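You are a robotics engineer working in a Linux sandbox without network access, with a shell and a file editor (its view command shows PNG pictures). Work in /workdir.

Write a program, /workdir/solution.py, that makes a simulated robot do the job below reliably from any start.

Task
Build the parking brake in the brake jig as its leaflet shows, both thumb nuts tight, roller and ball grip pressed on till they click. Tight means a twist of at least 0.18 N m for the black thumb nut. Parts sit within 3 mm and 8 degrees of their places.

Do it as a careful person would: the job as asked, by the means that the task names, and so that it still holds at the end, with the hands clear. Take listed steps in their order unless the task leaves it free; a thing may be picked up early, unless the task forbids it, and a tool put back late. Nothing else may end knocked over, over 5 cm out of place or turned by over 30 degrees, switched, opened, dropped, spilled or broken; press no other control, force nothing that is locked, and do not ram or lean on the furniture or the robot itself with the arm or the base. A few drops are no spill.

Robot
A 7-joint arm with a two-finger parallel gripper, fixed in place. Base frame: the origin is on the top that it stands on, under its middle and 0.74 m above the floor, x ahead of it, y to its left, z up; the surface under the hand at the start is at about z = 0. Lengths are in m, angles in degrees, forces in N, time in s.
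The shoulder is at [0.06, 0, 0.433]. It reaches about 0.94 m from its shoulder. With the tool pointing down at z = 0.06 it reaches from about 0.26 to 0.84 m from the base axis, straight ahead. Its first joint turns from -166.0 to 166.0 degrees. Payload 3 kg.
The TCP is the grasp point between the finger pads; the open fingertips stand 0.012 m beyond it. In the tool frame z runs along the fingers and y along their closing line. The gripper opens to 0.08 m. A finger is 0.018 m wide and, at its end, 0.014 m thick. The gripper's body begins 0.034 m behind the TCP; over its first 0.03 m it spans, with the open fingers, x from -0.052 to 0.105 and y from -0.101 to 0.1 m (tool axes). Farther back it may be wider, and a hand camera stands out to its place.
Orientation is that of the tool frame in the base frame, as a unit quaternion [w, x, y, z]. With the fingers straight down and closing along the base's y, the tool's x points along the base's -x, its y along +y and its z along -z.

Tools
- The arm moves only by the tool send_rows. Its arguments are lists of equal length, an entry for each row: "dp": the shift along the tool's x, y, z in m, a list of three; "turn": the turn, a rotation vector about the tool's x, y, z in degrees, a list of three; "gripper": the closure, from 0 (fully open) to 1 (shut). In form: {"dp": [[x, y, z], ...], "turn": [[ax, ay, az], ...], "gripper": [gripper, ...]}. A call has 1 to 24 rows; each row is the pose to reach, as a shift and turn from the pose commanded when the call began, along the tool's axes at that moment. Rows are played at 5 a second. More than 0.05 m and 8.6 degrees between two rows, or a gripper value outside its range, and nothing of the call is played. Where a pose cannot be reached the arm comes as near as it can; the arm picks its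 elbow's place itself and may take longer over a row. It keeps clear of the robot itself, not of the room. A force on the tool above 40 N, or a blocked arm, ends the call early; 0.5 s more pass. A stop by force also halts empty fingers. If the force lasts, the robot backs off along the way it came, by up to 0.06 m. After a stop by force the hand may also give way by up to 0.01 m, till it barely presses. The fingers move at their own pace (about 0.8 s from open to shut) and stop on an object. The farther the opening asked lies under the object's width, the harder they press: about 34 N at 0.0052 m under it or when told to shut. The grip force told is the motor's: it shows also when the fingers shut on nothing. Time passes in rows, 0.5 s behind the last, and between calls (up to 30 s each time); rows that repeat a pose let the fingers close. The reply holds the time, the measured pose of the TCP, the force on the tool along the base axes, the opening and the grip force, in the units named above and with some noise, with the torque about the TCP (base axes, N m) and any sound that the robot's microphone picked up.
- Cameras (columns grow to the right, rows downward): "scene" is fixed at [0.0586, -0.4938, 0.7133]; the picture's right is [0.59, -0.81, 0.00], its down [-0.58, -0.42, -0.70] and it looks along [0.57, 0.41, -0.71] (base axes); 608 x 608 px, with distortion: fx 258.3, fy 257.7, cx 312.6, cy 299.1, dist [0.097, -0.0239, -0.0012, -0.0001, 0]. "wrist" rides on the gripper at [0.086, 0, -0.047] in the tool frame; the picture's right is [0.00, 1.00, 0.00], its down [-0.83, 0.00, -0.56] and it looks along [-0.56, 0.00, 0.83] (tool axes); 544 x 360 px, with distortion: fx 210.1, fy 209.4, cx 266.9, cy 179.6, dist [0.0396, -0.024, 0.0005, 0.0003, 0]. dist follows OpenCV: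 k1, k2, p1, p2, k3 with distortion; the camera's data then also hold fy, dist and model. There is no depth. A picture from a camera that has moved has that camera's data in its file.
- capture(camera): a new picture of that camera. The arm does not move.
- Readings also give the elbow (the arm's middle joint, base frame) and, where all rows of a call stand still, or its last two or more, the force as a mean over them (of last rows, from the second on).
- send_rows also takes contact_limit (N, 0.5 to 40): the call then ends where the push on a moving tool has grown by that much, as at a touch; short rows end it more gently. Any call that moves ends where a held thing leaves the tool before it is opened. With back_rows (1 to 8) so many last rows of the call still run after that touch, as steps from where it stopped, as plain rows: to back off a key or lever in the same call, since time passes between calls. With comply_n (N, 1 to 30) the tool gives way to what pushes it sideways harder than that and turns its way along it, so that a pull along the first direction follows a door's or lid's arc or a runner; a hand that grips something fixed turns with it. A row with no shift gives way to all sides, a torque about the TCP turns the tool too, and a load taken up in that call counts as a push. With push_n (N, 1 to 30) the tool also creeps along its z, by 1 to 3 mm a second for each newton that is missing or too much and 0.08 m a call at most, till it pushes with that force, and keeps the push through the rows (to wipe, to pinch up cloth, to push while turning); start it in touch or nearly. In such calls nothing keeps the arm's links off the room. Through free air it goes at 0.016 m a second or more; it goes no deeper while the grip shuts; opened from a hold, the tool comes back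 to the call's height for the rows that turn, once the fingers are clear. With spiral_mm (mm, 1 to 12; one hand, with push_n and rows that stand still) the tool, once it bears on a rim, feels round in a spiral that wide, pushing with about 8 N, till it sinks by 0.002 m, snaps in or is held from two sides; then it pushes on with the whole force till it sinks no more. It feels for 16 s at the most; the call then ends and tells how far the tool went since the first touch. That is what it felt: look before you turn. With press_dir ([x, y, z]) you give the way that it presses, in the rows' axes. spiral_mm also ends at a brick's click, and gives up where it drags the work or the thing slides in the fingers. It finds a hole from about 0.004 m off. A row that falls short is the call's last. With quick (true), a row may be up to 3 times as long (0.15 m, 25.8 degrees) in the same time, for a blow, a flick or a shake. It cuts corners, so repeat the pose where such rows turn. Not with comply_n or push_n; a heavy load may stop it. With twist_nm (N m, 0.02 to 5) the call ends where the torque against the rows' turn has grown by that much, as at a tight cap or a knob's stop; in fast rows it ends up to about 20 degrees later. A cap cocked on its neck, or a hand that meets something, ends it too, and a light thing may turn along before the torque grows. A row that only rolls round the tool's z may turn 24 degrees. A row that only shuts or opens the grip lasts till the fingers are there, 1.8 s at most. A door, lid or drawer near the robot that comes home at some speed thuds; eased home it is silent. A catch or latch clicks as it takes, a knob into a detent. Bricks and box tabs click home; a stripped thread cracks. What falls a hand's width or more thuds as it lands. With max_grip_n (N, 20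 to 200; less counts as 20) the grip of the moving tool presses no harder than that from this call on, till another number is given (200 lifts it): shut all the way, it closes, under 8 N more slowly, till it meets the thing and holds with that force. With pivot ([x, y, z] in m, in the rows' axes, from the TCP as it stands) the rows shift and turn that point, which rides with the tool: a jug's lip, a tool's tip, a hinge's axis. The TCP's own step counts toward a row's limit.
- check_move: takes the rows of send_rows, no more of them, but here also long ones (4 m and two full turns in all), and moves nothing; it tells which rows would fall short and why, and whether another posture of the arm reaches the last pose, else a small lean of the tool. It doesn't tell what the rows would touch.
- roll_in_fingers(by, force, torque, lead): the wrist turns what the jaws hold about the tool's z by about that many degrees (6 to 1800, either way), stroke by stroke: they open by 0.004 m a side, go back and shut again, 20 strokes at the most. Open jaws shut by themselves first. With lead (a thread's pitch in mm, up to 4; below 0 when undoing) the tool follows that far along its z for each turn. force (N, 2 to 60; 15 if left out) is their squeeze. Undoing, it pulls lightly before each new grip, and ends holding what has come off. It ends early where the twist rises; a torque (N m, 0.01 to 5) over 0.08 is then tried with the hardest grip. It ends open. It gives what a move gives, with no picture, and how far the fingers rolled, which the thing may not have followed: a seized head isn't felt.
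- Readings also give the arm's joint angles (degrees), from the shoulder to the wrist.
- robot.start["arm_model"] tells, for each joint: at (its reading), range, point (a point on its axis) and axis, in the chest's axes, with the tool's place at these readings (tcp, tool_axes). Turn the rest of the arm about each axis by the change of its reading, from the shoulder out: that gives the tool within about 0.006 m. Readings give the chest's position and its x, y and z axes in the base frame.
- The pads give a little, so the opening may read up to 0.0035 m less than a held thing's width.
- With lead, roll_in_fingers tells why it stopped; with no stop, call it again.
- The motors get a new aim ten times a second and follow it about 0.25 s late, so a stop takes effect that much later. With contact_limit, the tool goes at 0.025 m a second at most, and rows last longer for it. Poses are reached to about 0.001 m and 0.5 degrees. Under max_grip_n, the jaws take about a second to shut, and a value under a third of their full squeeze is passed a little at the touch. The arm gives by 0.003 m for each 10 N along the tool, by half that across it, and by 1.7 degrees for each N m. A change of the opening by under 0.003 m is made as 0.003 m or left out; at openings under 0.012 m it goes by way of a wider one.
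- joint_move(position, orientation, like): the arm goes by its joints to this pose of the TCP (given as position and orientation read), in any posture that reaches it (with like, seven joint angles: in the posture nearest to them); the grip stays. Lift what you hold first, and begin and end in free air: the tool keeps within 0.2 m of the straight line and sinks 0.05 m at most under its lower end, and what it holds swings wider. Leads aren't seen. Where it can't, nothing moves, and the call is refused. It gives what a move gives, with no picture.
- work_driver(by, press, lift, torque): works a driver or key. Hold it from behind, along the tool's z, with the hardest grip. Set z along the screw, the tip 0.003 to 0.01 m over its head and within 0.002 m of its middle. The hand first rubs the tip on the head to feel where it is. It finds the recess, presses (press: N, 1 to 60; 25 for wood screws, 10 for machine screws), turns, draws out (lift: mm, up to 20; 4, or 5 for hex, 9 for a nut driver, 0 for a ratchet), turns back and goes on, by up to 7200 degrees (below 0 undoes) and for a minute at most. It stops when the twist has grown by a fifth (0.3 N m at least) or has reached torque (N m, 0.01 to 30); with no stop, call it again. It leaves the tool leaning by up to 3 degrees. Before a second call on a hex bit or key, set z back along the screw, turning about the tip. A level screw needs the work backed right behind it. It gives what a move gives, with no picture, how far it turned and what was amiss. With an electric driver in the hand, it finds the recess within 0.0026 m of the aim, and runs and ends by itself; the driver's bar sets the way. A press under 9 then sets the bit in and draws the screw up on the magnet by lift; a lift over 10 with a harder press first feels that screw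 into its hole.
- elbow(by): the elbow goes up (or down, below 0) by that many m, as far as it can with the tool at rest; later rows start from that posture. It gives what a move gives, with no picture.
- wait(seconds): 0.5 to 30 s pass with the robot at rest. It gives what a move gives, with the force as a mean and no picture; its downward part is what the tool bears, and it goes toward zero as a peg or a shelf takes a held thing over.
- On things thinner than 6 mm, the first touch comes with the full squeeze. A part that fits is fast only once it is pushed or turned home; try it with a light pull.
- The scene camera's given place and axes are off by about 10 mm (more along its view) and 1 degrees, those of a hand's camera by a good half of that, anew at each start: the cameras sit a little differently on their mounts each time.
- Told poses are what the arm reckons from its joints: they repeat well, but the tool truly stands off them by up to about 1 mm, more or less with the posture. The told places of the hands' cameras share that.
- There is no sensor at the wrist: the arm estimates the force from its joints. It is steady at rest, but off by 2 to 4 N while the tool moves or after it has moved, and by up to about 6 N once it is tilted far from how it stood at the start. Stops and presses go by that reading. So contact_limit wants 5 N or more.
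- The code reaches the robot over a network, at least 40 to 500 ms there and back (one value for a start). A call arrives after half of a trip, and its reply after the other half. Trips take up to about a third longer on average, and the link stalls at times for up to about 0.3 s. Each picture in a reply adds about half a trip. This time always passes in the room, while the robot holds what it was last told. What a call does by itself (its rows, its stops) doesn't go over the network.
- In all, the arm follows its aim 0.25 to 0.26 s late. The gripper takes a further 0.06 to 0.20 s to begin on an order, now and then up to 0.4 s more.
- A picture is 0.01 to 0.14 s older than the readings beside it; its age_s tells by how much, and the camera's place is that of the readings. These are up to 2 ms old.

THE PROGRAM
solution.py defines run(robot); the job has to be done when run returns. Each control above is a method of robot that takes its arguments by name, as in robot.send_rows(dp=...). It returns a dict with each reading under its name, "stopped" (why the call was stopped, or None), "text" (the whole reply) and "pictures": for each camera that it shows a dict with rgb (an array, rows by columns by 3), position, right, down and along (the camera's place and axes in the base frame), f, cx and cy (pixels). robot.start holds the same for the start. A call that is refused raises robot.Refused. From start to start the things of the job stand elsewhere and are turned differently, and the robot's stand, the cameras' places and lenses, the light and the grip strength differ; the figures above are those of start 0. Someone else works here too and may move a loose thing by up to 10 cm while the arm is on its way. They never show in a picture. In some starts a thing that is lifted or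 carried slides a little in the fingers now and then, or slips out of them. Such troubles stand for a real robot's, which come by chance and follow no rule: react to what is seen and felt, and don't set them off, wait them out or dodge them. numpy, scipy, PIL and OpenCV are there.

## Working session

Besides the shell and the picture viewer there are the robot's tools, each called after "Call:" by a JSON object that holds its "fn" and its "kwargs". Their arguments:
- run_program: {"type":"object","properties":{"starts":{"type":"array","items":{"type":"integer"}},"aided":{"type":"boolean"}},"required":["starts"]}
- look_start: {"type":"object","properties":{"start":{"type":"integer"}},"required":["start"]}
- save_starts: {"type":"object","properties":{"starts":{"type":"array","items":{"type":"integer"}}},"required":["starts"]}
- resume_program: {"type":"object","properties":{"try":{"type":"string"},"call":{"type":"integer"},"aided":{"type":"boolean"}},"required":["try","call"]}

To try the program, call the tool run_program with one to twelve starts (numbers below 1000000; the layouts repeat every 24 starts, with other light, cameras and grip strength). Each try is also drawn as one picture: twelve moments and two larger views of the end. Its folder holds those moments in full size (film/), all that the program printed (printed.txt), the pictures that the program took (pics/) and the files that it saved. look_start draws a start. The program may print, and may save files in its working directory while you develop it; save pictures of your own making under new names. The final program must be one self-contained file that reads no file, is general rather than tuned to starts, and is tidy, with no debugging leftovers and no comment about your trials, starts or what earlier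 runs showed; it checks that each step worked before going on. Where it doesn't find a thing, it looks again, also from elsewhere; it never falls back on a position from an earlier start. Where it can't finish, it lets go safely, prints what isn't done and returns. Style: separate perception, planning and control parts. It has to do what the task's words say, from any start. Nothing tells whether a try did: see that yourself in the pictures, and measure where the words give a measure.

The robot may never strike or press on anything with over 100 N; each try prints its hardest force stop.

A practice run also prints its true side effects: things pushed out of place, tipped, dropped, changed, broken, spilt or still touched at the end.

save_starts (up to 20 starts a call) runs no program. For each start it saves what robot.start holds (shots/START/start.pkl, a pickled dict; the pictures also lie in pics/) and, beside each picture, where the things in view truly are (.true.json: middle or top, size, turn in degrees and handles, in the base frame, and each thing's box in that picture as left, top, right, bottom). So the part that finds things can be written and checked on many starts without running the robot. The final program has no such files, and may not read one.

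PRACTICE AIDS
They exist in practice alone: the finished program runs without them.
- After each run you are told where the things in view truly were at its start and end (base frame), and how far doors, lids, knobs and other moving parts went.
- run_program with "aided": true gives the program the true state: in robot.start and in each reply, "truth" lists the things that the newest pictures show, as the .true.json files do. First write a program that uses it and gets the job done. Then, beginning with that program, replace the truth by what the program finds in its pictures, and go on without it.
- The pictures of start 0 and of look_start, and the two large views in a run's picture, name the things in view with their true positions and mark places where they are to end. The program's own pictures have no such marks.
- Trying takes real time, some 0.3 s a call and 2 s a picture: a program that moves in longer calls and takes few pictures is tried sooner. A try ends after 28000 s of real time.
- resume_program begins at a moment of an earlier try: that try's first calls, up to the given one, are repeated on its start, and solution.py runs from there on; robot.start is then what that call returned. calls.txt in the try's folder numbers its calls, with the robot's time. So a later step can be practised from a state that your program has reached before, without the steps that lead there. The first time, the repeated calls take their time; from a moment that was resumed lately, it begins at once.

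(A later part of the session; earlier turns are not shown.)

Call:
{"fn": "run_program", "kwargs": {"starts": [111,113,115,119,127,129,130], "aided": true}}

```text
start 111: the program ran to its end; ended at 2129 s after 972 calls; force stops 0; side effects: none; picture: runs/023_start111/film.png
truly, at the start (base frame, m): studded brake mount middle [0.339, 0.436, 0.035], turned -72.0 degrees; flanged bronze bush middle [0.306, 0.341, 0.021], turned 71.0 degrees; white nylon collar middle [0.164, 0.113, 0.024], turned -89.0 degrees; flanged bronze bush middle [0.178, 0.608, 0.011], turned -10.0 degrees; white nylon collar middle [0.219, 0.114, 0.024], turned -89.0 degrees; long blue brake lever middle [0.469, 0.443, 0.012], turned -57.0 degrees; silver shoe arm middle [0.254, 0.628, 0.023], turned 11.0 degrees; orange toggle link middle [0.164, 0.013, 0.022], turned -89.0 degrees; grey brake cover middle [0.234, 0.014, 0.021], turned -89.0 degrees; black thumb nut middle [0.385, 0.175, 0.008], turned -132.0 degrees; black thumb nut middle [0.349, 0.29, 0.022], turned 84.0 degrees; red ball grip middle [0.252, 0.194, 0.029], turned -69.0 degrees; fluted shoe roller middle [0.223, 0.347, 0.025], turned -63.0 degrees; first brake kitting board middle [0.295, 0.505, 0.012], turned -90.0 degrees
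truly, at the end (base frame, m): studded brake mount middle [0.308, 0.259, 0.039], turned -91.0 degrees; white nylon collar middle [0.29, 0.287, 0.041], turned -48.0 degrees; long blue brake lever middle [0.312, 0.313, 0.037], turned 50.0 degrees; silver shoe arm middle [0.255, 0.226, 0.048], turned -172.0 degrees; orange toggle link middle [0.261, 0.246, 0.039], turned 61.0 degrees; grey brake cover middle [0.282, 0.259, 0.049], turned -92.0 degrees; black thumb nut middle [0.29, 0.287, 0.06], turned -170.0 degrees; black thumb nut middle [0.289, 0.231, 0.06], turned 6.0 degrees; red ball grip middle [0.352, 0.36, 0.054], turned -156.0 degrees; fluted shoe roller middle [0.218, 0.22, 0.058], turned 115.0 degrees; first brake kitting board middle [0.295, 0.505, 0.012], turned -90.0 degrees
Done: the brake is built.
END 972 t 2129.0
END cpu 194 MB 568

start 113: the program ran to its end; ended at 2470 s after 1140 calls; force stops 0; side effects: none; picture: runs/023_start113/film.png
truly, at the start (base frame, m): studded brake mount middle [0.427, 0.298, 0.025], turned -3.0 degrees; flanged bronze bush middle [0.617, 0.222, 0.011], turned 79.0 degrees; white nylon collar middle [0.21, -0.09, 0.024], turned -134.0 degrees; flanged bronze bush middle [0.358, 0.168, 0.007], turned 115.0 degrees; white nylon collar middle [0.249, -0.128, 0.024], turned -134.0 degrees; long blue brake lever middle [0.687, 0.139, 0.021], turned 103.0 degrees; silver shoe arm middle [0.486, -0.072, 0.032], turned 147.0 degrees; orange toggle link middle [0.138, -0.16, 0.022], turned -134.0 degrees; grey brake cover middle [0.188, -0.209, 0.021], turned -134.0 degrees; black thumb nut middle [0.342, -0.013, 0.022], turned -67.0 degrees; black thumb nut middle [0.39, -0.124, 0.022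], turned -3.0 degrees; red ball grip middle [0.226, -0.264, 0.025], turned 163.0 degrees; fluted shoe roller middle [0.295, 0.121, 0.011], turned -36.0 degrees; first brake kitting board middle [0.552, 0.139, 0.012], turned -139.0 degrees
truly, at the end (base frame, m): studded brake mount middle [0.402, -0.034, 0.039], turned -136.0 degrees; white nylon collar middle [0.409, -0.001, 0.041], turned -110.0 degrees; long blue brake lever middle [0.443, 0.002, 0.037], turned 5.0 degrees; silver shoe arm middle [0.34, -0.02, 0.048], turned 145.0 degrees; orange toggle link middle [0.359, -0.01, 0.039], turned 16.0 degrees; grey brake cover middle [0.384, -0.015, 0.049], turned -137.0 degrees; black thumb nut middle [0.409, -0.001, 0.06], turned 144.0 degrees; black thumb nut middle [0.369, -0.04, 0.06], turned -148.0 degrees; red ball grip middle [0.504, 0.008, 0.054], turned 149.0 degrees; fluted shoe roller middle [0.31, 0.002, 0.058], turned -19.0 degrees; first brake kitting board middle [0.552, 0.139, 0.012], turned -139.0 degrees
Done: the brake is built.
END 1140 t 2470.2
END cpu 229 MB 619

start 115: the program ran to its end; ended at 1978 s after 1096 calls; force stops 1, the hardest at 40 N; side effects: none; picture: runs/023_start115/film.png
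truly, at the start (base frame, m): studded brake mount middle [0.47, 0.084, 0.025], turned -102.0 degrees; flanged bronze bush middle [0.269, 0.11, 0.007], turned -79.0 degrees; white nylon collar middle [0.61, 0.142, 0.024], turned -22.0 degrees; flanged bronze bush middle [0.338, 0.074, 0.007], turned 131.0 degrees; white nylon collar middle [0.63, 0.193, 0.024], turned -22.0 degrees; long blue brake lever middle [0.299, 0.375, 0.016], turned 174.0 degrees; silver shoe arm middle [0.3, 0.26, 0.037], turned 7.0 degrees; orange toggle link middle [0.702, 0.103, 0.022], turned -22.0 degrees; grey brake cover middle [0.728, 0.168, 0.021], turned -22.0 degrees; black thumb nut middle [0.327, 0.426, 0.008], turned 142.0 degrees; black thumb nut middle [0.433, 0.198, 0.022], turned -155.0 degrees; red ball grip middle [0.685, 0.399, 0.015], turned 175.0 degrees; fluted shoe roller middle [0.498, 0.402, 0.011], turned -92.0 degrees; first brake kitting board middle [0.245, 0.245, 0.012], turned 0.0 degrees; brake leaflet middle [0.414, 0.59, 0.133], turned 0.0 degrees
truly, at the end (base frame, m): studded brake mount middle [0.49, 0.258, 0.039], turned -2.0 degrees; white nylon collar middle [0.461, 0.241, 0.042], turned 21.0 degrees; white nylon collar middle [0.517, 0.239, 0.041], turned -59.0 degrees; long blue brake lever middle [0.434, 0.259, 0.041], turned 147.0 degrees; silver shoe arm middle [0.523, 0.205, 0.048], turned -79.0 degrees; orange toggle link middle [0.504, 0.213, 0.038], turned -34.0 degrees; grey brake cover middle [0.558, 0.149, 0.017], turned -123.0 degrees; black thumb nut middle [0.327, 0.426, 0.008], turned 142.0 degrees; black thumb nut middle [0.532, -0.094, 0.008], turned 151.0 degrees; red ball grip middle [0.685, 0.399, 0.015], turned 175.0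 degrees; fluted shoe roller middle [0.498, 0.402, 0.011], turned -92.0 degrees; first brake kitting board middle [0.245, 0.245, 0.012], turned 0.0 degrees; brake leaflet middle [0.414, 0.59, 0.133], turned 0.0 degrees
Gave up: too many tries failed. Not done: cover, thumb nut, thumb nut, roller, ball grip.
END 1096 t 1978.1
END cpu 227 MB 437

start 119: the program ran to its end; ended at 1925 s after 889 calls; force stops 0; side effects: none; picture: runs/023_start119/film.png
truly, at the start (base frame, m): studded brake mount middle [0.057, 0.306, 0.032], turned 90.0 degrees; flanged bronze bush middle [0.216, 0.225, 0.017], turned 144.0 degrees; white nylon collar middle [0.632, 0.108, 0.024], turned 15.0 degrees; flanged bronze bush middle [0.199, 0.448, 0.012], turned -121.0 degrees; white nylon collar middle [0.618, 0.161, 0.024], turned 15.0 degrees; long blue brake lever middle [0.269, 0.508, 0.012], turned 144.0 degrees; silver shoe arm middle [0.349, 0.161, 0.03], turned -42.0 degrees; orange toggle link middle [0.729, 0.131, 0.022], turned 15.0 degrees; grey brake cover middle [0.711, 0.199, 0.021], turned 15.0 degrees; black thumb nut middle [0.729, 0.257, 0.018], turned 166.0 degrees; black thumb nut middle [0.424, 0.421, 0.008], turned -169.0 degrees; red ball grip middle [0.425, 0.288, 0.029], turned 89.0 degrees; fluted shoe roller middle [0.357, 0.272, 0.025], turned -150.0 degrees; second brake kitting board middle [0.677, 0.211, 0.012], turned 15.0 degrees
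truly, at the end (base frame, m): studded brake mount middle [0.441, 0.308, 0.039], turned 1.0 degrees; long blue brake lever middle [0.388, 0.311, 0.037], turned 140.0 degrees; silver shoe arm middle [0.475, 0.256, 0.048], turned -81.0 degrees; orange toggle link middle [0.455, 0.26, 0.039], turned -27.0 degrees; grey brake cover middle [0.441, 0.281, 0.049], turned 1.0 degrees; black thumb nut middle [0.469, 0.29, 0.06], turned 102.0 degrees; black thumb nut middle [0.413, 0.289, 0.06], turned -96.0 degrees; red ball grip middle [0.341, 0.35, 0.054], turned -126.0 degrees; fluted shoe roller middle [0.481, 0.219, 0.058], turned -36.0 degrees; second brake kitting board middle [0.677, 0.211, 0.012], turned 15.0 degrees
Not sure that these still sit right: lever.
END 889 t 1924.7
END cpu 211 MB 649

start 127: the program ran to its end; ended at 2079 s after 1023 calls; force stops 0; side effects: brake nut is still touched; brake cover is still touched; picture: runs/023_start127/film.png
truly, at the start (base frame, m): studded brake mount middle [0.097, 0.372, 0.025], turned -25.0 degrees; flanged bronze bush middle [0.417, 0.569, 0.007], turned 111.0 degrees; white nylon collar middle [0.197, 0.147, 0.024], turned -88.0 degrees; flanged bronze bush middle [0.453, 0.484, 0.007], turned -109.0 degrees; white nylon collar middle [0.252, 0.149, 0.024], turned -88.0 degrees; long blue brake lever middle [0.336, 0.544, 0.03], turned 70.0 degrees; silver shoe arm middle [0.268, 0.374, 0.037], turned -59.0 degrees; orange toggle link middle [0.199, 0.047, 0.022], turned -88.0 degrees; grey brake cover middle [0.269, 0.05, 0.021], turned -88.0 degrees; black thumb nut middle [0.328, -0.029, 0.013], turned -175.0 degrees; black thumb nut middle [0.482, 0.377, 0.008], turned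 -177.0 degrees; red ball grip middle [0.309, -0.093, 0.015], turned 21.0 degrees; fluted shoe roller middle [0.327, 0.239, 0.025], turned 105.0 degrees; brake leaflet middle [0.617, 0.318, 0.133], turned -92.0 degrees; second brake kitting board middle [0.288, 0.081, 0.012], turned -88.0 degrees; blue-sealed bearing middle [0.365, -0.205, 0.022], turned -90.0 degrees
truly, at the end (base frame, m): studded brake mount middle [0.049, 0.319, 0.025], turned -53.0 degrees; white nylon collar middle [0.051, 0.285, 0.027], turned -73.0 degrees; white nylon collar middle [0.018, 0.33, 0.027], turned -146.0 degrees; long blue brake lever middle [0.018, 0.364, 0.022], turned 90.0 degrees; silver shoe arm middle [0.028, 0.26, 0.033], turned -133.0 degrees; orange toggle link middle [0.021, 0.279, 0.025], turned -83.0 degrees; grey brake cover middle [0.028, 0.303, 0.036], turned -54.0 degrees; black thumb nut middle [0.051, 0.286, 0.047], turned 131.0 degrees; black thumb nut middle [0.018, 0.331, 0.047], turned -91.0 degrees; red ball grip middle [0.309, -0.093, 0.015], turned 21.0 degrees; fluted shoe roller middle [0.017, 0.529, 0.023], turned -28.0 degrees; first brake kitting board middle [0.29, 0.515, 0.012], turned -88.0 degrees; second brake kitting board middle [0.288, 0.081, 0.012], turned -88.0 degrees
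Gave up: too many tries failed. Not done: thumb nut, roller, ball grip.
The hand could not withdraw: too many tries failed.
END 1023 t 2078.4
END cpu 189 MB 410

start 129: the program ran to its end; ended at 2596 s after 1183 calls; force stops 0; side effects: none; picture: runs/023_start129/film.png
truly, at the start (base frame, m): studded brake mount middle [0.092, 0.51, 0.025], turned 18.0 degrees; flanged bronze bush middle [0.366, 0.477, 0.017], turned -107.0 degrees; white nylon collar middle [0.172, 0.064, 0.024], turned -82.0 degrees; flanged bronze bush middle [0.25, 0.259, 0.021], turned 74.0 degrees; white nylon collar middle [0.226, 0.072, 0.024], turned -82.0 degrees; long blue brake lever middle [0.46, 0.504, 0.017], turned -57.0 degrees; silver shoe arm middle [0.299, 0.358, 0.037], turned 108.0 degrees; orange toggle link middle [0.184, -0.036, 0.022], turned -82.0 degrees; grey brake cover middle [0.254, -0.026, 0.021], turned -82.0 degrees; black thumb nut middle [0.451, 0.265, 0.008], turned 51.0 degrees; black thumb nut middle [0.321, 0.233, 0.022], turned -178.0 degrees; red ball grip middle [0.313, 0.099, 0.025], turned -76.0 degrees; fluted shoe roller middle [0.123, 0.312, 0.011], turned 15.0 degrees; brake leaflet middle [0.648, 0.334, 0.133], turned -85.0 degrees; second brake kitting board middle [0.269, 0.007, 0.012], turned -82.0 degrees
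truly, at the end (base frame, m): studded brake mount middle [0.308, 0.26, 0.039], turned -91.0 degrees; long blue brake lever middle [0.311, 0.313, 0.037], turned 50.0 degrees; silver shoe arm middle [0.255, 0.226, 0.048], turned -170.0 degrees; orange toggle link middle [0.26, 0.245, 0.039], turned 62.0 degrees; grey brake cover middle [0.281, 0.26, 0.049], turned -91.0 degrees; black thumb nut middle [0.29, 0.288, 0.06], turned 9.0 degrees; black thumb nut middle [0.289, 0.232, 0.06], turned 138.0 degrees; red ball grip middle [0.35, 0.36, 0.054], turned 176.0 degrees; fluted shoe roller middle [0.218, 0.22, 0.058], turned -130.0 degrees; brake leaflet middle [0.648, 0.334, 0.133], turned -85.0 degrees; second brake kitting board middle [0.269, 0.007, 0.012], turned -82.0 degrees
Not sure that these still sit right: mount.
END 1183 t 2595.6
END cpu 224 MB 574

start 130: the program ran to its end; ended at 2668 s after 1209 calls; force stops 0; side effects: none; picture: runs/023_start130/film.png
truly, at the start (base frame, m): studded brake mount middle [0.44, 0.321, 0.031], turned -36.0 degrees; flanged bronze bush middle [0.398, -0.023, 0.021], turned 102.0 degrees; white nylon collar middle [0.185, -0.08, 0.024], turned -129.0 degrees; flanged bronze bush middle [0.445, -0.174, 0.007], turned -48.0 degrees; white nylon collar middle [0.227, -0.115, 0.024], turned -129.0 degrees; long blue brake lever middle [0.523, 0.12, 0.022], turned -42.0 degrees; silver shoe arm middle [0.381, 0.112, 0.027], turned -49.0 degrees; orange toggle link middle [0.12, -0.157, 0.022], turned -129.0 degrees; grey brake cover middle [0.175, -0.201, 0.021], turned -129.0 degrees; black thumb nut middle [0.287, 0.075, 0.008], turned -59.0 degrees; black thumb nut middle [0.348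, -0.007, 0.022], turned -113.0 degrees; red ball grip middle [0.189, -0.343, 0.015], turned -61.0 degrees; fluted shoe roller middle [0.501, -0.165, 0.011], turned -67.0 degrees; first brake kitting board middle [0.461, 0.163, 0.012], turned -143.0 degrees
truly, at the end (base frame, m): studded brake mount middle [0.366, -0.069, 0.039], turned -136.0 degrees; white nylon collar middle [0.373, -0.037, 0.041], turned -86.0 degrees; long blue brake lever middle [0.406, -0.034, 0.037], turned 5.0 degrees; silver shoe arm middle [0.304, -0.056, 0.048], turned 145.0 degrees; orange toggle link middle [0.322, -0.045, 0.039], turned -163.0 degrees; grey brake cover middle [0.347, -0.05, 0.049], turned -136.0 degrees; black thumb nut middle [0.333, -0.076, 0.06], turned 145.0 degrees; black thumb nut middle [0.373, -0.037, 0.06], turned -162.0 degrees; red ball grip middle [0.468, -0.028, 0.054], turned -57.0 degrees; fluted shoe roller middle [0.274, -0.034, 0.058], turned -75.0 degrees; first brake kitting board middle [0.461, 0.163, 0.012], turned -143.0 degrees
Done: the brake is built.
END 1209 t 2668.4
END cpu 233 MB 660
```

```bash
cd /workdir; grep -n "Trying again\|Gave\|!!" runs/023_start115/trace.txt | head -50; echo; grep -n "Trying again\|Gave\|!!" runs/023_start127/trace.txt | head -50; for s in 111 113 119 129 130; do echo == $s; grep -n "Trying again\|Gave\|!!" runs/023_start$s/trace.txt | cut -c1-170; done
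```

```text
142:Trying again: the link did not go onto its seat.
185:Trying again: the grip on the collar missed.
193:Trying again: the grip on the collar missed.
216:Trying again: the grip on the cover missed.
223:Trying again: the grip on the cover missed.
230:Trying again: the grip on the cover missed.
237:Trying again: the grip on the cover missed.
244:Trying again: the grip on the cover missed.
251:Trying again: the grip on the cover missed.
258:Trying again: the grip on the cover missed.
265:Trying again: the grip on the cover missed.
272:Trying again: the grip on the cover missed.
279:Trying again: the grip on the cover missed.
286:Trying again: the grip on the cover missed.
293:Trying again: the grip on the cover missed.
300:Trying again: the cover slipped out of the fingers.
304:!! #978 refused joint_move it found no way there; nothing moved from None to [  27.    9.   -0.  157.   -2.   46. -181.]
305:!! #1009 refused joint_move it found no way there; nothing moved from None to [-18.  72.   5.  58.   4.  26. -20.]
306:!! #1023 refused joint_move it found no way there; nothing moved from None to [-38.  13.  -3. 165.  -9.  23.  -2.]
307:!! #1031 refused joint_move it found no way there; nothing moved from None to [ -56.   13.    2.  166.   34.   25. -178.]
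311:!! #1067 refused joint_move it found no way there; nothing moved from None to [  27.    9.   -0.  157.   -2.   46. -181.]
313:Trying again: a part slipped out of the fingers.
314:Gave up: too many tries failed. Not done: cover, thumb nut, thumb nut, roller, ball grip.

100:Trying again: the shoe arm has moved.
122:!! #452 refused joint_move it found no way there; nothing moved from [42.3, 4.2, -1.9, 169.6, 4.8, 30.2, -101.7] to [ 28.  20.  -4. 171.  36.  20. -16.]
123:!! #456 refused joint_move it found no way there; nothing moved from [33.4, 10.6, -2.6, 167.6, 19.2, 29.8, -58.5] to [ 28.  20.  -4. 171.  36.  20. -16.]
124:Trying again: there is no free way to the link.
270:Trying again: the thumb nut did not go onto its seat.
301:Trying again: the thumb nut did not go onto its seat.
308:Trying again: something lies where the thumb nut was to be put down.
316:Trying again: the hand caught on something.
324:Trying again: the hand caught on something.
332:Trying again: the hand caught on something.
340:Trying again: the hand caught on something.
348:Trying again: the hand caught on something.
356:Trying again: the hand caught on something.
364:Trying again: the hand caught on something.
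372:Trying again: the hand caught on something.
380:Trying again: the hand caught on something.
388:Trying again: the hand caught on something.
389:Gave up: too many tries failed. Not done: thumb nut, roller, ball grip.
394:Trying again: the hand caught on something.
400:Trying again: the hand caught on something.
406:Trying again: the hand caught on something.
412:Trying again: the hand caught on something.
418:Trying again: the hand caught on something.
424:Trying again: the hand caught on something.
430:Trying again: the hand caught on something.
436:Trying again: the hand caught on something.
442:Trying again: the hand caught on something.
448:Trying again: the hand caught on something.
454:Trying again: the hand caught on something.
460:Trying again: the hand caught on something.
466:Trying again: the hand caught on something.
472:Trying again: the hand caught on something.
== 111
== 113
21:Trying again: a part slipped out of the fingers.
99:Trying again: a part slipped out of the fingers.
166:Trying again: a part slipped out of the fingers.
226:Trying again: a part slipped out of the fingers.
312:Trying again: a part slipped out of the fingers.
== 119
52:Trying again: a part slipped out of the fingers.
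== 129
42:Trying again: a part slipped out of the fingers.
100:Trying again: the lever has moved.
178:!! #605 refused joint_move it found no way there; nothing moved from [14.6, 13.9, 5.8, 169.6, 17.6, 28.5, -2.5] to [ 15.  22.   6. 170.  17.  28.  -2.]
179:!! #608 refused joint_move it found no way there; nothing moved from [14.7, 8.5, 4.7, 165.0, 13.7, 38.4, 1.1] to [ 15.  22.   6. 170.  17.  28.  -2.]
180:Trying again: there is no free way to the collar.
186:!! #622 refused joint_move it found no way there; nothing moved from [37.0, 5.0, 3.8, 168.9, 3.8, 34.1, -95.2] to [  8.  22.   9. 170.  27.  28.  -4.]
187:!! #626 refused joint_move it found no way there; nothing moved from [22.8, 12.0, 5.5, 166.6, 15.5, 35.4, -49.9] to [  8.  22.   9. 170.  27.  28.  -4.]
188:Trying again: there is no free way to the collar.
195:Trying again: the fingers met something beside the collar.
202:Trying again: the fingers met something beside the collar.
208:!! #677 refused joint_move it found no way there; nothing moved from [38.7, 4.9, 4.8, 168.4, -3.8, 34.6, -92.9] to [ 17.  22.   5. 169.  14.  28.  -1.]
209:!! #681 refused joint_move it found no way there; nothing moved from [28.2, 12.0, 4.3, 165.8, 5.4, 36.2, -47.8] to [ 17.  22.   5. 169.  14.  28.  -1.]
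210:Trying again: there is no free way to the collar.
217:Trying again: the fingers met something beside the collar.
373:Trying again: a part slipped out of the fingers.
== 130
169:!! #580 refused joint_move it found no way there; nothing moved from [-11.6, 28.7, 15.5, 157.8, 121.1, -20.7, 80.8] to [ 18.  10.   5. 165.  49.  13.  12.]
171:Trying again: a part slipped out of the fingers.
232:Trying again: a part slipped out of the fingers.
264:Trying again: a part slipped out of the fingers.
```

```bash
cd /workdir; cat src/f2_hands.py
```

```text
# ======================================================================================================================
# Control: handling parts
# ======================================================================================================================

class Handler:
    """Takes parts, and puts them aside or on their seats."""
    TOUCH, FIRM, PRESSES, HOVER = 7, 12, (18, 25, 33), 3 * MM
    PITCH, SNUG, TIGHT = 1.25 * MM, 0.25, 0.3
    PECKS = np.array([(0, 0), (1.1, 0), (-1.1, 0), (0, 1), (0, -1), (2.2, 0), (-2.2, 0), (1.2, 1.2), (-1.2, -1.2),
                      (1.2, -1.2), (-1.2, 1.2)]) * MM

    def __init__(self, station):
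        self.station, self.arm, self.world = station, station.arm, station.world
        self.planner = Planner(station.pilot)
        self.width, self.askew = 0.0, False

    def holds(self):
        return self.arm.gap > self.width - 4.5 * MM

    def feel_to(self, tool, slow=0.015):
        """Moves the tool there, the last stretch slowly, unless it touches something; tells how far it stayed off."""
        distance = apart(self.arm.aim, tool)[0]
        far = distance > slow + 3 * MM
        if not (far and self.arm.line(blend(tool, self.arm.aim, slow / distance), 4 * MM, contact_limit=self.TOUCH + 2)):
            self.arm.line(tool, 1.5 * MM, contact_limit=self.TOUCH)
        return apart(self.arm.tool, tool)[0]

    def go_in(self, way, tool):
        """Goes back along a way out, to the tool pose; tells how far it stayed off."""
        for stop in way[::-1]:
            if apart(self.arm.aim, stop)[0] > 5 * MM and self.arm.line(stop, 4 * MM, contact_limit=self.TOUCH + 2):
                return apart(self.arm.tool, tool)[0]
        return self.feel_to(tool)

    def go_out(self, way):
        for stop in way:
            if self.arm.line(stop, 4 * MM, contact_limit=20):
                raise Trouble('the hand caught on something')

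    def sight(self, part):
        """The motion from where a part was seen to where the arm has to reach for it."""
        view, others = self.station.view(), self.world.shapes([part])
        seen = Fit([(part.body, part.pose)], [view], others, (3 * MM, 3 * MM, 0.2 * MM, 0.002, 0.002, 0.05), play=0.01 * MM)
        if seen.shown > 0.3 and (seen.share < 0.2 or np.linalg.norm(apply(seen.motion, part.centre) - part.centre) > 4 * MM):
            raise Trouble(f'the {part.name} has moved')
        part.pose = seen.pose
        return seen.motion, self.arm.tool[:3, 3] - view.tool[:3, 3]

    def take(self, part, seat=None):
        """Picks a loose part up, in a grip that suits its seat if there is one."""
        station, arm = self.station, self.arm
        tilted = part.kind.round and angle_between(part.pose[:3, 2], EZ) > 0.5
        plan = self.planner.taking(self.world, part, None if tilted else seat, arm.joints)
        if plan is None:
            raise Trouble(f'the hand has no room to take the {part.name}')
        reach, self.width = plan.reach, plan.width
        self.planner.failures.append(reach.tool)
        held_at = inverse(reach.tool) @ part.pose
        arm.set_gap(reach.gap)
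        if not station.go(reach.joints):
            raise Trouble(f'there is no free way to the {part.name}')
        motion, offset = self.sight(part)
        tool, way, way_out = (shifted(motion @ np.array(tools), offset) for tools in (reach.tool, reach.way, plan.way_out))
        if self.go_in(way, tool) > 2.5 * MM:
            self.go_out(way)
            raise Trouble(f'the fingers met something beside the {part.name}')
        arm.set_gap(0)
        if plan.pinch:
            self.width = np.clip(arm.gap, max(self.width - 8 * MM, 6 * MM), self.width)
        if not self.holds() or arm.gap > self.width + 4 * MM:
            arm.set_gap(reach.gap)
            self.go_out(way)
            raise Trouble(f'the grip on the {part.name} missed')
        station.held, self.askew = part, tilted or plan.pinch
        station.held_at = shifted(held_at, apply(inverse(arm.tool), tool[:3, 3]) * (1, 0, 1))
        self.go_out(way_out)
        self.see_held(station.view())
        self.planner.failures.pop()

    def see_held(self, view):
        """Finds how the part lies in the fingers now; gives its pose."""
        station = self.station
        if not self.holds():
            raise Trouble(f'the {station.held.name} slipped out of the fingers')
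        seen, swung = seen_in_hand(station.held.kind, view, station.held_at)
        station.held_at = inverse(view.tool) @ seen.pose
        self.askew |= swung and station.held.kind.round
        return seen.pose

    def let_go(self, reach):
        station, part = self.station, self.station.held
        self.arm.ease()
        part.pose = self.arm.tool @ station.held_at
        self.arm.set_gap(max(self.width + self.planner.LET_GO, self.arm.gap))
        station.held = None
        self.leave(reach)

    def leave(self, reach):
        self.go_out(shifted(reach.way, self.arm.aim[:3, 3] - reach.tool[:3, 3]))

    def put_aside(self):
        """Puts the held part down on the bare bench, as nearly upright as can be."""
        station, part = self.station, self.station.held
        reach = self.planner.parking(station.room(), part, station.held_at, self.width, station.spots, self.arm.joints)
        if reach is None or not station.go(reach.joints):
            raise Trouble(f'there is no place to put the {part.name} down')
        before = station.held_at
        self.see_held(station.view())
        sag = np.subtract(*(apply(reach.tool @ held_at, part.body.corners)[:, 2].min() for held_at in (before, station.held_at)))
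        if self.go_in(reach.way, shifted(reach.tool, (sag - 2 * MM) * EZ)) > 8 * MM + self.askew * part.body.radius:
            self.go_out(reach.way)
            station.spots = station.spots[np.linalg.norm((station.spots - reach.tool[:3, 3])[:, :2], axis=1) > 0.06]
            raise Trouble(f'something lies where the {part.name} was to be put down')
        self.let_go(reach)

    def line_up(self, seat):
        """Brings the held part just over its pins, by eye. Gives the tool's pose for the part to be seated, or None if
        the part sits askew in the fingers."""
        station, part = self.station, self.station.held
        for _ in range(4):
            view = station.view()
            held = self.see_held(view)
            if self.askew:
                return None
            goal = part.kind.likeness_near(station.follow([view], [(part.body, held)]) @ seat.pose, held)
            seated = shifted(goal @ inverse(station.held_at), self.arm.tool[:3, 3] - view.tool[:3, 3])
            hover = shifted(seated, (seat.entry + self.HOVER) * EZ)
            distance, angle = apart(self.arm.aim, hover)
            if distance < 2 * MM and angle < 1:
                break
            self.arm.line(hover, 2 * MM, contact_limit=self.TOUCH)
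        return seated

    def slide_on(self, seated, enough):
        """Lowers the held part till the tool is nearly there. Where it lands on a pin or a rim, it lifts and tries
        close by."""
        arm, along = self.arm, unit(seated[:3, 0] * (1, 1, 0))
        level, goals, limit = np.inf, [seated], self.TOUCH
        while goals:
            goal, lifted = goals.pop(0), shifted(arm.aim, 2 * MM * EZ * (level < np.inf))
            arm.rows([lifted, shifted(goal, (lifted[2, 3] - goal[2, 3]) * EZ)])
            arm.line(shifted(goal, -2 * MM * EZ), 1.5 * MM, contact_limit=limit)
            left, limit = arm.tool[2, 3] - seated[2, 3], self.FIRM
            if left < enough:
                return True
            if left < level - 3 * MM:
                level, goals = left, [shifted(goal, x * along + y * np.cross(EZ, along)) for x, y in self.PECKS]
        return False

    def press_on(self, seated, clicks):
        """Presses the held part home, harder and harder; tells whether it clicked."""
        for limit in self.PRESSES:
            if self.arm.clicks == clicks:
                self.arm.line(shifted(seated, -14 * MM * EZ), 1 * MM, contact_limit=limit)
        return self.arm.clicks > clicks

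    def run_down(self, seated):
        """Turns the nut down its thread till it is snug; tells whether it went all the way."""
        arm, turned = self.arm, 0
        thread = (arm.tool[2, 3] - seated[2, 3]) / self.PITCH * 360
        while turned < thread + 1800:
            left = (arm.tool[2, 3] - seated[2, 3] + 1 * MM) / self.PITCH * 360
            rolled, stopped = arm.roll(by=float(np.clip(left + 150, 450, 1800)), torque=self.SNUG,
                                       lead=self.PITCH / MM if left > 0 else 0)
            turned += max(rolled, 150)
            if stopped and 'twist' in stopped:
                return turned > 0.7 * thread
        return False

    def tighten(self):
        """Tells whether the nut took a twist that is well over the least asked for."""
        return any('twist' in (self.arm.roll(by=300, torque=torque, force=60)[1] or '')
                   for torque in (self.TIGHT, self.TIGHT, self.SNUG, 0.22))

    def screw_on(self, seated):
        """Screws the nut on and tightens it; where that fails, it is screwed off again. Tells whether it is tight."""
        if self.run_down(seated) and self.tighten():
            return True
        for _ in range(4):
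            self.arm.roll(by=-1800, lead=-self.PITCH / MM, force=40)
            if self.arm.gap < self.width + 3 * MM:
                break
        self.arm.set_gap(0)
        return False

    def put_on(self, seat):
        """Puts the held part on its seat and fixes it there; tells whether the grip allowed that."""
        station, arm, part = self.station, self.arm, self.station.held
        if self.askew:
            return False
        reach, short = self.planner.seating(station.room(), part, seat, station.held_at, self.width)
        if reach is None or not station.go(reach.joints):
            return False
        seated, clicks = self.line_up(seat), arm.clicks
        if seated is None:
            return False
        if not (self.slide_on(shifted(seated, short * EZ), seat.stand_off)
                and (seat.fixing != 'screw' or self.screw_on(seated))
                and (seat.fixing != 'press' or self.press_on(seated, clicks))):
            self.askew = True
            self.go_out([shifted(arm.aim, (reach.way[-1][2, 3] - arm.aim[2, 3]) * EZ)])
            raise Trouble(f'the {part.name} did not go onto its seat')
        self.let_go(reach)
        return True
```

```bash
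cd /workdir; sed -n 85,232p runs/023_start115/trace.txt | cut -c1-230
```

```text
    #362 in hand share 0.74 moved [ 0.12 -0.25  0.42] rv[ 0.1 -0.6 -0.1] gap 17.1
  #362 t685 cpu128 put_on lever
    #366 in hand share 0.59 moved [0.07 0.08 0.03] rv[ 0.1  0.  -0. ] gap 17.1
      view off [ 0.1  -0.07 -0.  ] rv[-0.19  0.12 -0.16] mount[0.03 0.14]-0.2
    #369 in hand share 0.54 moved [ 0.05  0.01 -0.11] rv[-0.1  0.   0. ] gap 17.1
      view off [-0.49  0.12  0.27] rv[-0.01  0.01  0.01] mount[0.08 0.06]-0.3
    slide_on True off [ 0.23  0.39 -0.37] F[-2.4  0.8  3.1]
      view off [-0.08 -0.04 -0.12] rv[-0.05 -0.16 -0.01] mount[-0.01  0.07]-0.3
      sits lever True share 0.62 shown 2.9 [0.24 0.3  0.09] rv[-0.  -0.3 -0.2]
    built lever [ 0.16  0.31 -0.  ] rv[-0.  -0.  -0.2] err[ 1.28 -0.6  -0.  ] tilt 0/0
#383 t718 cpu129 build_in shoe arm
    saw shoe arm score 0.63/0.33 [-170.   25.   36.] err[ 1.31  0.05 -0.8 ] tilt 5/5
  #392 t734 cpu131 take shoe arm shoe arm
    grip lean 5 ways 1 1 w 18.0 cost 0.7 q[  37.   26.    7.  157.   -4.    1. -139.]
    sight [-0.12  0.33  0.08] err[ 1.18  0.38 -0.71] tilt 5/5
    #402 in hand share 0.55 moved [ 0.11 -0.19 -0.39] rv[ 0.2 -0.3  0.1] gap 17.1
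  #402 t752 cpu132 put_on shoe arm
    #406 in hand share 0.46 moved [ 0.09 -0.02 -0.08] rv[-0.2 -0.1  0.1] gap 17.1
      view off [-0.01 -0.33  0.07] rv[-0.07 -0.3  -0.06] mount[0.2 0.3]-0.5 lever[0.37 0.05]-0.5
    #409 in hand share 0.48 moved [ 0.06 -0.04 -0.04] rv[ 0. -0.  0.] gap 17.1
      view off [ 0.02 -0.16  0.41] rv[-0.07 -0.37 -0.07] mount[0.43 0.51]-0.6 lever[ 0.46 -0.21]-0.8
    slide_on True off [ 0.38  0.28 -0.7 ] F[-1.4  0.9  0.3]
      view off [0.16 0.57 0.31] rv[ 0.19 -0.19 -0.03] mount[0.17 0.33]-0.6 lever[0.48 0.18]-0.5
      sits shoe arm True share 0.65 shown 2.9 [ 0.29  0.53 -0.45] rv[-0.1  0.  -0.2]
    built shoe arm [ 0.3   0.53 -0.  ] rv[ 0.  -0.  -0.2] err[1.06 0.11 0.02] tilt 0/0
#424 t787 cpu133 build_in link
    saw link score 0.80/0.77 [ 232. -132.   21.] err[ 0.98 -0.14 -0.6 ] tilt 0/0
  #434 t805 cpu134 take link link
    grip lean 0 ways 1 1 w 16.0 cost 1.2 q[  10.   41.    2.  115.   -3.   25. -144.]
    sight [ 0.36 -0.02  0.03] err[ 1.33 -0.16 -0.57] tilt 0/0
    #445 in hand share 0.14 SWUNG moved [-2.59 -0.32  0.83] rv[ -0.1 -14.8   0.8] gap 14.5
  #445 t826 cpu136 put_on link
    #449 in hand share 0.25 SWUNG moved [-1.75  0.05 -0.44] rv[  0.2 -10.   -1.6] gap 14.5
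      view off [-0.25  0.19  0.07] rv[ 0.04 -0.23 -0.  ] mount[-0.48  0.99]-1.5 lever[0.47 0.24]-0.7 shoe [ 0.04 -0.05]0.4
    #450 send_rows {'contact_limit': 7} p[493.  218.1  68.2] F[ 3.3 -2.5  3. ] M[0.41 0.42 0.01] gap14.5 turn: [290.0, -170.0] / stopped in row 13: touch's line, as far along as the tool got
    #452 in hand share 0.24 SWUNG moved [-1.59 -0.03 -1.18] rv[-0.  -8.6  0.1] gap 14.5
      view off [-0.06  0.35 -0.18] rv[-0.34 -0.49  0.02] mount[-0.89  1.32]-2.2 lever[ 0.51 -0.31]-0.9 shoe [-0.11  0.15]0.0
    #453 send_rows {'contact_limit': 7} p[492.5 217.5  64.8] F[1.1 0.6 3. ] M[-0.02  0.24  0.  ] gap14.5 turn: [280.0, -180.0] / stopped in row 5: touch's line, as far along as the tool got
    #455 in hand share 0.18 moved [-0.01 -0.02 -0.85] rv[-0. -0.  0.] gap 14.5
      view off [0.06 0.7  0.26] rv[-0.24 -0.38 -0.04] mount[-1.13  1.46]-2.5 lever[ 0.58 -0.26]-0.8 shoe [-0.24  0.34]-0.3
    #456 send_rows {'contact_limit': 7} p[491.8 218.   63.6] F[0.9 2.3 2.4] M[ 0.06  0.3  -0.07] gap14.5 turn: [280.0, -280.0] / stopped in row 3: touch's line, as far along as the tool got
    #458 in hand share 0.17 moved [-0.01 -0.02 -1.44] rv[-0. -0.  0.] gap 14.5
      view off [-0.11  0.61  0.41] rv[-0.23 -0.26 -0.01] mount[-1.16  1.37]-2.4 lever[ 0.63 -0.3 ]-0.8 shoe [-0.16  0.35]-0.4
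    #459 send_rows {'contact_limit': 7} p[492.5 217.9  64. ] F[-0.3  2.9  3.6] M[-0.06  0.12 -0.07] gap14.5 turn: [280.0, -190.0] / stopped in row 3: touch's line, as far along as the tool got
    #461 send_rows {'contact_limit': 7} p[492.5 217.8  64.4] F[-0.7  1.1  2.1] M[0.11 0.14 0.12] gap14.5 turn: [270.0, -190.0] / stopped in row 4: touch's line, as far along as the tool got
    #463 send_rows {'contact_limit': 12} p[492.4 218.1  64.1] F[-1.   1.   1.2] M[0.09 0.11 0.1 ] gap14.5 turn: [270.0, -190.0] / stopped in row 6: touch's line, as far along as the tool got
    #465 send_rows {'contact_limit': 12} p[493.  217.7  63.8] F[-1.1  0.7  1. ] M[0.08 0.15 0.09] gap14.5 turn: [270.0, -190.0] / stopped in row 6: touch's line, as far along as the tool got
    #467 send_rows {'contact_limit': 12} p[491.6 218.4  63.5] F[0.6 0.1 1. ] M[0.18 0.15 0.08] gap14.5 turn: [270.0, -190.0] / stopped in row 6: touch's line, as far along as the tool got
    #469 send_rows {'contact_limit': 12} p[493.1 218.9  63.5] F[0.2 1.1 1.3] M[0.12 0.21 0.01] gap14.5 turn: [270.0, -190.0] / stopped in row 6: touch's line, as far along as the tool got
    #471 send_rows {'contact_limit': 12} p[492.  217.1  63.4] F[0.1 0.6 1.5] M[0.15 0.12 0.13] gap14.5 turn: [270.0, -190.0] / stopped in row 5: touch's line, as far along as the tool got
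    #473 send_rows {'contact_limit': 12} p[494.7 216.8  64.2] F[0.9 0.5 1.6] M[0.19 0.19 0.02] gap14.5 turn: [270.0, -190.0] / stopped in row 5: touch's line, as far along as the tool got
    #475 send_rows {'contact_limit': 12} p[490.8 218.3  62.9] F[ 1.  -0.7  2.9] M[0.16 0.23 0.12] gap14.5 turn: [270.0, -190.0] / stopped in row 6: touch's line, as far along as the tool got
    #477 send_rows {'contact_limit': 12} p[494.1 218.2  63.8] F[-0.7  0.1  3. ] M[0.01 0.17 0.15] gap14.5 turn: [270.0, -190.0] / stopped in row 5: touch's line, as far along as the tool got
    #479 send_rows {'contact_limit': 12} p[490.4 217.3  63. ] F[-0.4 -0.2  3.5] M[0.09 0.24 0.19] gap14.5 turn: [270.0, -190.0] / stopped in row 6: touch's line, as far along as the tool got
    #481 send_rows {'contact_limit': 12} p[493.  216.3  63.7] F[-0.5 -1.4  2. ] M[0.12 0.09 0.17] gap14.5 turn: [270.0, -190.0] / stopped in row 5: touch's line, as far along as the tool got
    #483 send_rows {'contact_limit': 12} p[492.8 219.5  63. ] F[-0.3 -2.1  2.5] M[0.17 0.1  0.22] gap14.5 turn: [270.0, -190.0] / stopped in row 6: touch's line, as far along as the tool got
    slide_on False off [-0.12  1.69 16.37] F[-0.3 -2.1  2.5]
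Trying again: the link did not go onto its seat.
#484 t876 cpu137 recover 
#485 t878 cpu137 build_in link
  #485 t878 cpu137 put_on link
  #485 t878 cpu137 put_aside 
    #489 in hand share 0.11 moved [-0.02  0.12 -0.76] rv[-0. -0.  0.] gap 14.5
#493 t894 cpu138 build_in link
    saw link score 0.64/0.62 [ -80. -218.    3.] err[ 1.58 -0.44 -0.6 ] tilt 0/0
  #503 t911 cpu139 take link link
    grip lean 0 ways 1 1 w 16.0 cost 1.2 q[ -3.  29.  -0. 151.  -0.  -0.  28.]
    sight [-0.56 -0.09 -0.02] err[ 1.01 -0.53 -0.62] tilt 0/0
    #514 in hand share 0.53 moved [ 0.11 -0.23  2.35] rv[ 0.  -0.3  0. ] gap 14.5
  #514 t932 cpu140 put_on link
    #518 in hand share 0.58 moved [ 0.12 -0.02 -0.09] rv[-0.  -0.2 -0.1] gap 14.5
      view off [-0.69  0.02 -0.36] rv[ 0.08 -0.13  0.05] mount[-1.16  1.34]-2.3 lever[0.61 0.83]4.4 shoe [0.01 0.2 ]-0.3
    #521 in hand share 0.54 moved [ 0.12 -0.02 -0.32] rv[-0.  -0.2  0.1] gap 14.5
      view off [-0.66 -0.06 -0.32] rv[ 0.06 -0.16  0.11] mount[-1.1   1.42]-2.4 lever[0.59 0.7 ]6.7 shoe [ 0.07 -0.  ]0.1
    #524 in hand share 0.55 moved [ 0.13  0.04 -0.09] rv[-0.  -0.2  0.1] gap 14.5
      view off [-0.87 -0.09 -0.14] rv[ 0.23 -0.14  0.19] mount[-0.97  1.48]-2.4 lever[0.64 0.54]7.0 shoe [ 0.07 -0.04]0.3
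    slide_on True off [ 0.55 -0.1  -1.79] F[ 2.5 -1.6  0.8]
      view off [ 0.08  0.07 -0.03] rv[-0.12 -0.17  0.01] mount[-1.09  1.45]-2.5 lever[0.04 0.49]6.3 shoe [-0.58 -0.24]-0.3
      sits link True share 0.69 shown 2.9 [ 0.32  0.4  -0.25] rv[ 1.4 -0.8 -0.6]
    built link [0.22 0.23 0.  ] rv[ 0.  -0.  -0.5] err[ 2.13 -0.23  0.41] tilt 0/2
#537 t962 cpu142 build_in collar
    saw collar score 0.59/0.42 [140. -93.  23.] err[ 1.29 -0.53 -0.65] tilt 0/0
  #546 t974 cpu142 take collar collar
    grip lean 0 ways 1 1 w 17.8 cost 0.2 q[ 11.  42.  -1. 111.   1.  26.  46.]
    sight [-0.49 -0.07 -0.  ] err[ 0.8  -0.6  -0.65] tilt 0/0
    #557 in hand share 0.51 moved [-0.01 -0.21  0.43] rv[-0.  0.  0.] gap 16.8
  #557 t997 cpu145 put_on collar
    #561 in hand share 0.64 moved [ 0.01 -0.18  0.21] rv[-0.  0.  0.] gap 16.8
      view off [-0.14 -0.06 -0.35] rv[ 0.08  0.69 -0.39] mount[-1.44  1.55]-2.3 lever[-0.64  0.06]5.4 shoe [-0.41 -0.52]-0.3
    #564 in hand share 0.51 moved [ 0.01  0.05 -0.2 ] rv[-0.  0.  0.] gap 16.8
      view off [-0.31 -0.09  0.12] rv[ 0.04  0.41 -0.36] mount[-1.5   1.42]-2.1 lever[-1.2   0.07]5.1 shoe [-0.57 -0.68]-0.5
    slide_on True off [ 0.56  0.05 -0.07] F[-0.3  1.1  3.9]
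      view off [ 0.01 -0.05 -0.02] rv[ 0.04  0.16 -0.23] mount[-1.67  1.63]-2.5 lever[-1.26 -0.11]5.2 shoe [-0.61 -0.43]-0.8
      sits collar True share 0.70 shown 1.7 [-0.01  0.    0.15] rv[0. 0. 0.]
    built collar [0. 0. 0.] rv[0. 0. 0.] err[ 0.9   0.23 -0.65] tilt 0/5
#574 t1025 cpu146 build_in collar
    saw collar score 0.64/0.50 [160. -42.  23.] err[ 1.42 -0.35 -0.65] tilt 0/0
  #584 t1045 cpu146 take collar collar
    grip lean 10 ways 1 1 w 17.8 cost 1.6 q[ 25.  48.  -3.  96.  -5.  44. -33.]
    sight [0.18 0.06 0.01] err[ 1.59 -0.29 -0.64] tilt 0/0
Trying again: the grip on the collar missed.
#594 t1068 cpu150 recover 
#595 t1070 cpu150 build_in collar
    saw collar score 0.61/0.45 [159. -41.  23.] err[ 0.92 -0.96 -0.65] tilt 0/0
  #605 t1087 cpu150 take collar collar
    grip lean 10 ways 1 1 w 17.8 cost 1.6 q[14. 50.  3. 92.  2. 47. 18.]
    sight [-0.24 -0.35 -0.01] err[ 0.68 -1.31 -0.66] tilt 0/0
    #613 send_rows {} p[631.9 193.7  42.3] F[-0.2  2.1 -0.1] M[-0.26  0.02  0.05] gap0.0 mean force: [-0.98, 2.89, 3.51] / turn: [130.0, -260.0] / stops so far: 1, the hardest at 40 N / stopped in row 1: the force on the tool pass
Trying again: the grip on the collar missed.
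#615 t1109 cpu153 recover 
#616 t1111 cpu153 build_in collar
    saw collar score 0.58/0.39 [159. -43.  23.] err[ 1.49 -0.77 -0.65] tilt 0/0
  #625 t1123 cpu153 take collar collar
    grip lean 10 ways 1 1 w 17.8 cost 1.7 q[  34.   39.  -10.  120.  -10.   18. -101.]
    sight [ 0.26  0.26 -0.01] err[ 1.75 -0.51 -0.66] tilt 0/0
    #636 in hand share 0.79 moved [ 0.   -0.12 -0.23] rv[ 0. -0.  0.] gap 16.5
  #636 t1145 cpu157 put_on collar
    #639 in hand share 0.72 moved [-0.   -0.02  0.28] rv[-0.  0. -0.] gap 16.5
      view off [ 0.29 -0.4   0.43] rv[-0.22 -0.12 -0.  ] mount[-1.53  1.54]-2.2 lever[-1.41  0.18]5.7 shoe [-0.5  -0.58]-0.7
    #642 in hand share 0.69 moved [ 0.01 -0.02 -0.24] rv[-0.  0. -0.] gap 16.5
      view off [ 0.31 -0.15  0.27] rv[-0.04 -0.06 -0.03] mount[-1.8   1.77]-2.6 lever[-1.26  0.25]5.7 shoe [-0.6  -0.23]-1.0
    #644 send_rows {'contact_limit': 7} p[517.7 240.3  57.1] F[-1.4  1.8 -0.8] M[-0.18  0.02  0.21] gap16.5 turn: [220.0, -190.0] / stops so far: 1, the hardest at 40 N / stopped in row 23: touch's line, as far along as the tool g
    slide_on True off [ 0.36 -0.05 -0.86] F[-1.4  1.8 -0.8]
      view off [-0.29 -0.21 -0.59] rv[ 0.09  0.27 -0.03] mount[-1.84  1.7 ]-2.6 lever[-1.12  0.25]5.9 shoe [-0.75  0.16]-1.3
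      sits collar True share 0.46 shown 1.7 [-0.01  0.01 -0.75] rv[-0.  0.  0.]
    built collar [0. 0. 0.] rv[0. 0. 0.] err[ 0.67 -0.29  0.37] tilt 0/0
#651 t1169 cpu157 build_in cover
    saw cover score 0.75/0.50 [258. -67.  21.] err[ 1.27 -0.96 -0.15] tilt 0/0
  #661 t1187 cpu158 take cover cover
    grip lean 0 ways 1 1 w 42.0 cost 0.7 q[12. 61. -1. 74.  1. 45. 33.]
    sight [ 0.01 -0.04 -0.22] err[ 1.29 -1.   -0.37] tilt 0/0
Trying again: the grip on the cover missed.
#671 t1211 cpu158 recover 
#672 t1213 cpu158 build_in cover
    saw cover score 0.74/0.51 [258. -67.  21.] err[ 1.3  -0.83 -0.15] tilt 0/0
  #681 t1225 cpu159 take cover cover
    grip lean 0 ways 1 1 w 42.0 cost 0.7 q[  16.   47.    1.  102.   -2.   31. -141.]
    sight [-0.27  0.45 -0.13] err[ 1.04 -0.38 -0.28] tilt 0/0
Trying again: the grip on the cover missed.
#691 t1245 cpu159 recover 
#692 t1247 cpu159 build_in cover
    saw cover score 0.76/0.54 [258. -67.  21.] err[ 1.44 -1.03 -0.15] tilt 0/0
  #701 t1259 cpu160 take cover cover
    grip lean 0 ways 1 1 w 42.0 cost 2.5 q[11. 60.  0. 75. -1. 45. 34.]
    sight [-0.23  0.03 -0.23] err[ 1.21 -1.   -0.38] tilt 0/0
Trying again: the grip on the cover missed.
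#711 t1280 cpu160 recover 
#712 t1282 cpu160 build_in cover
```

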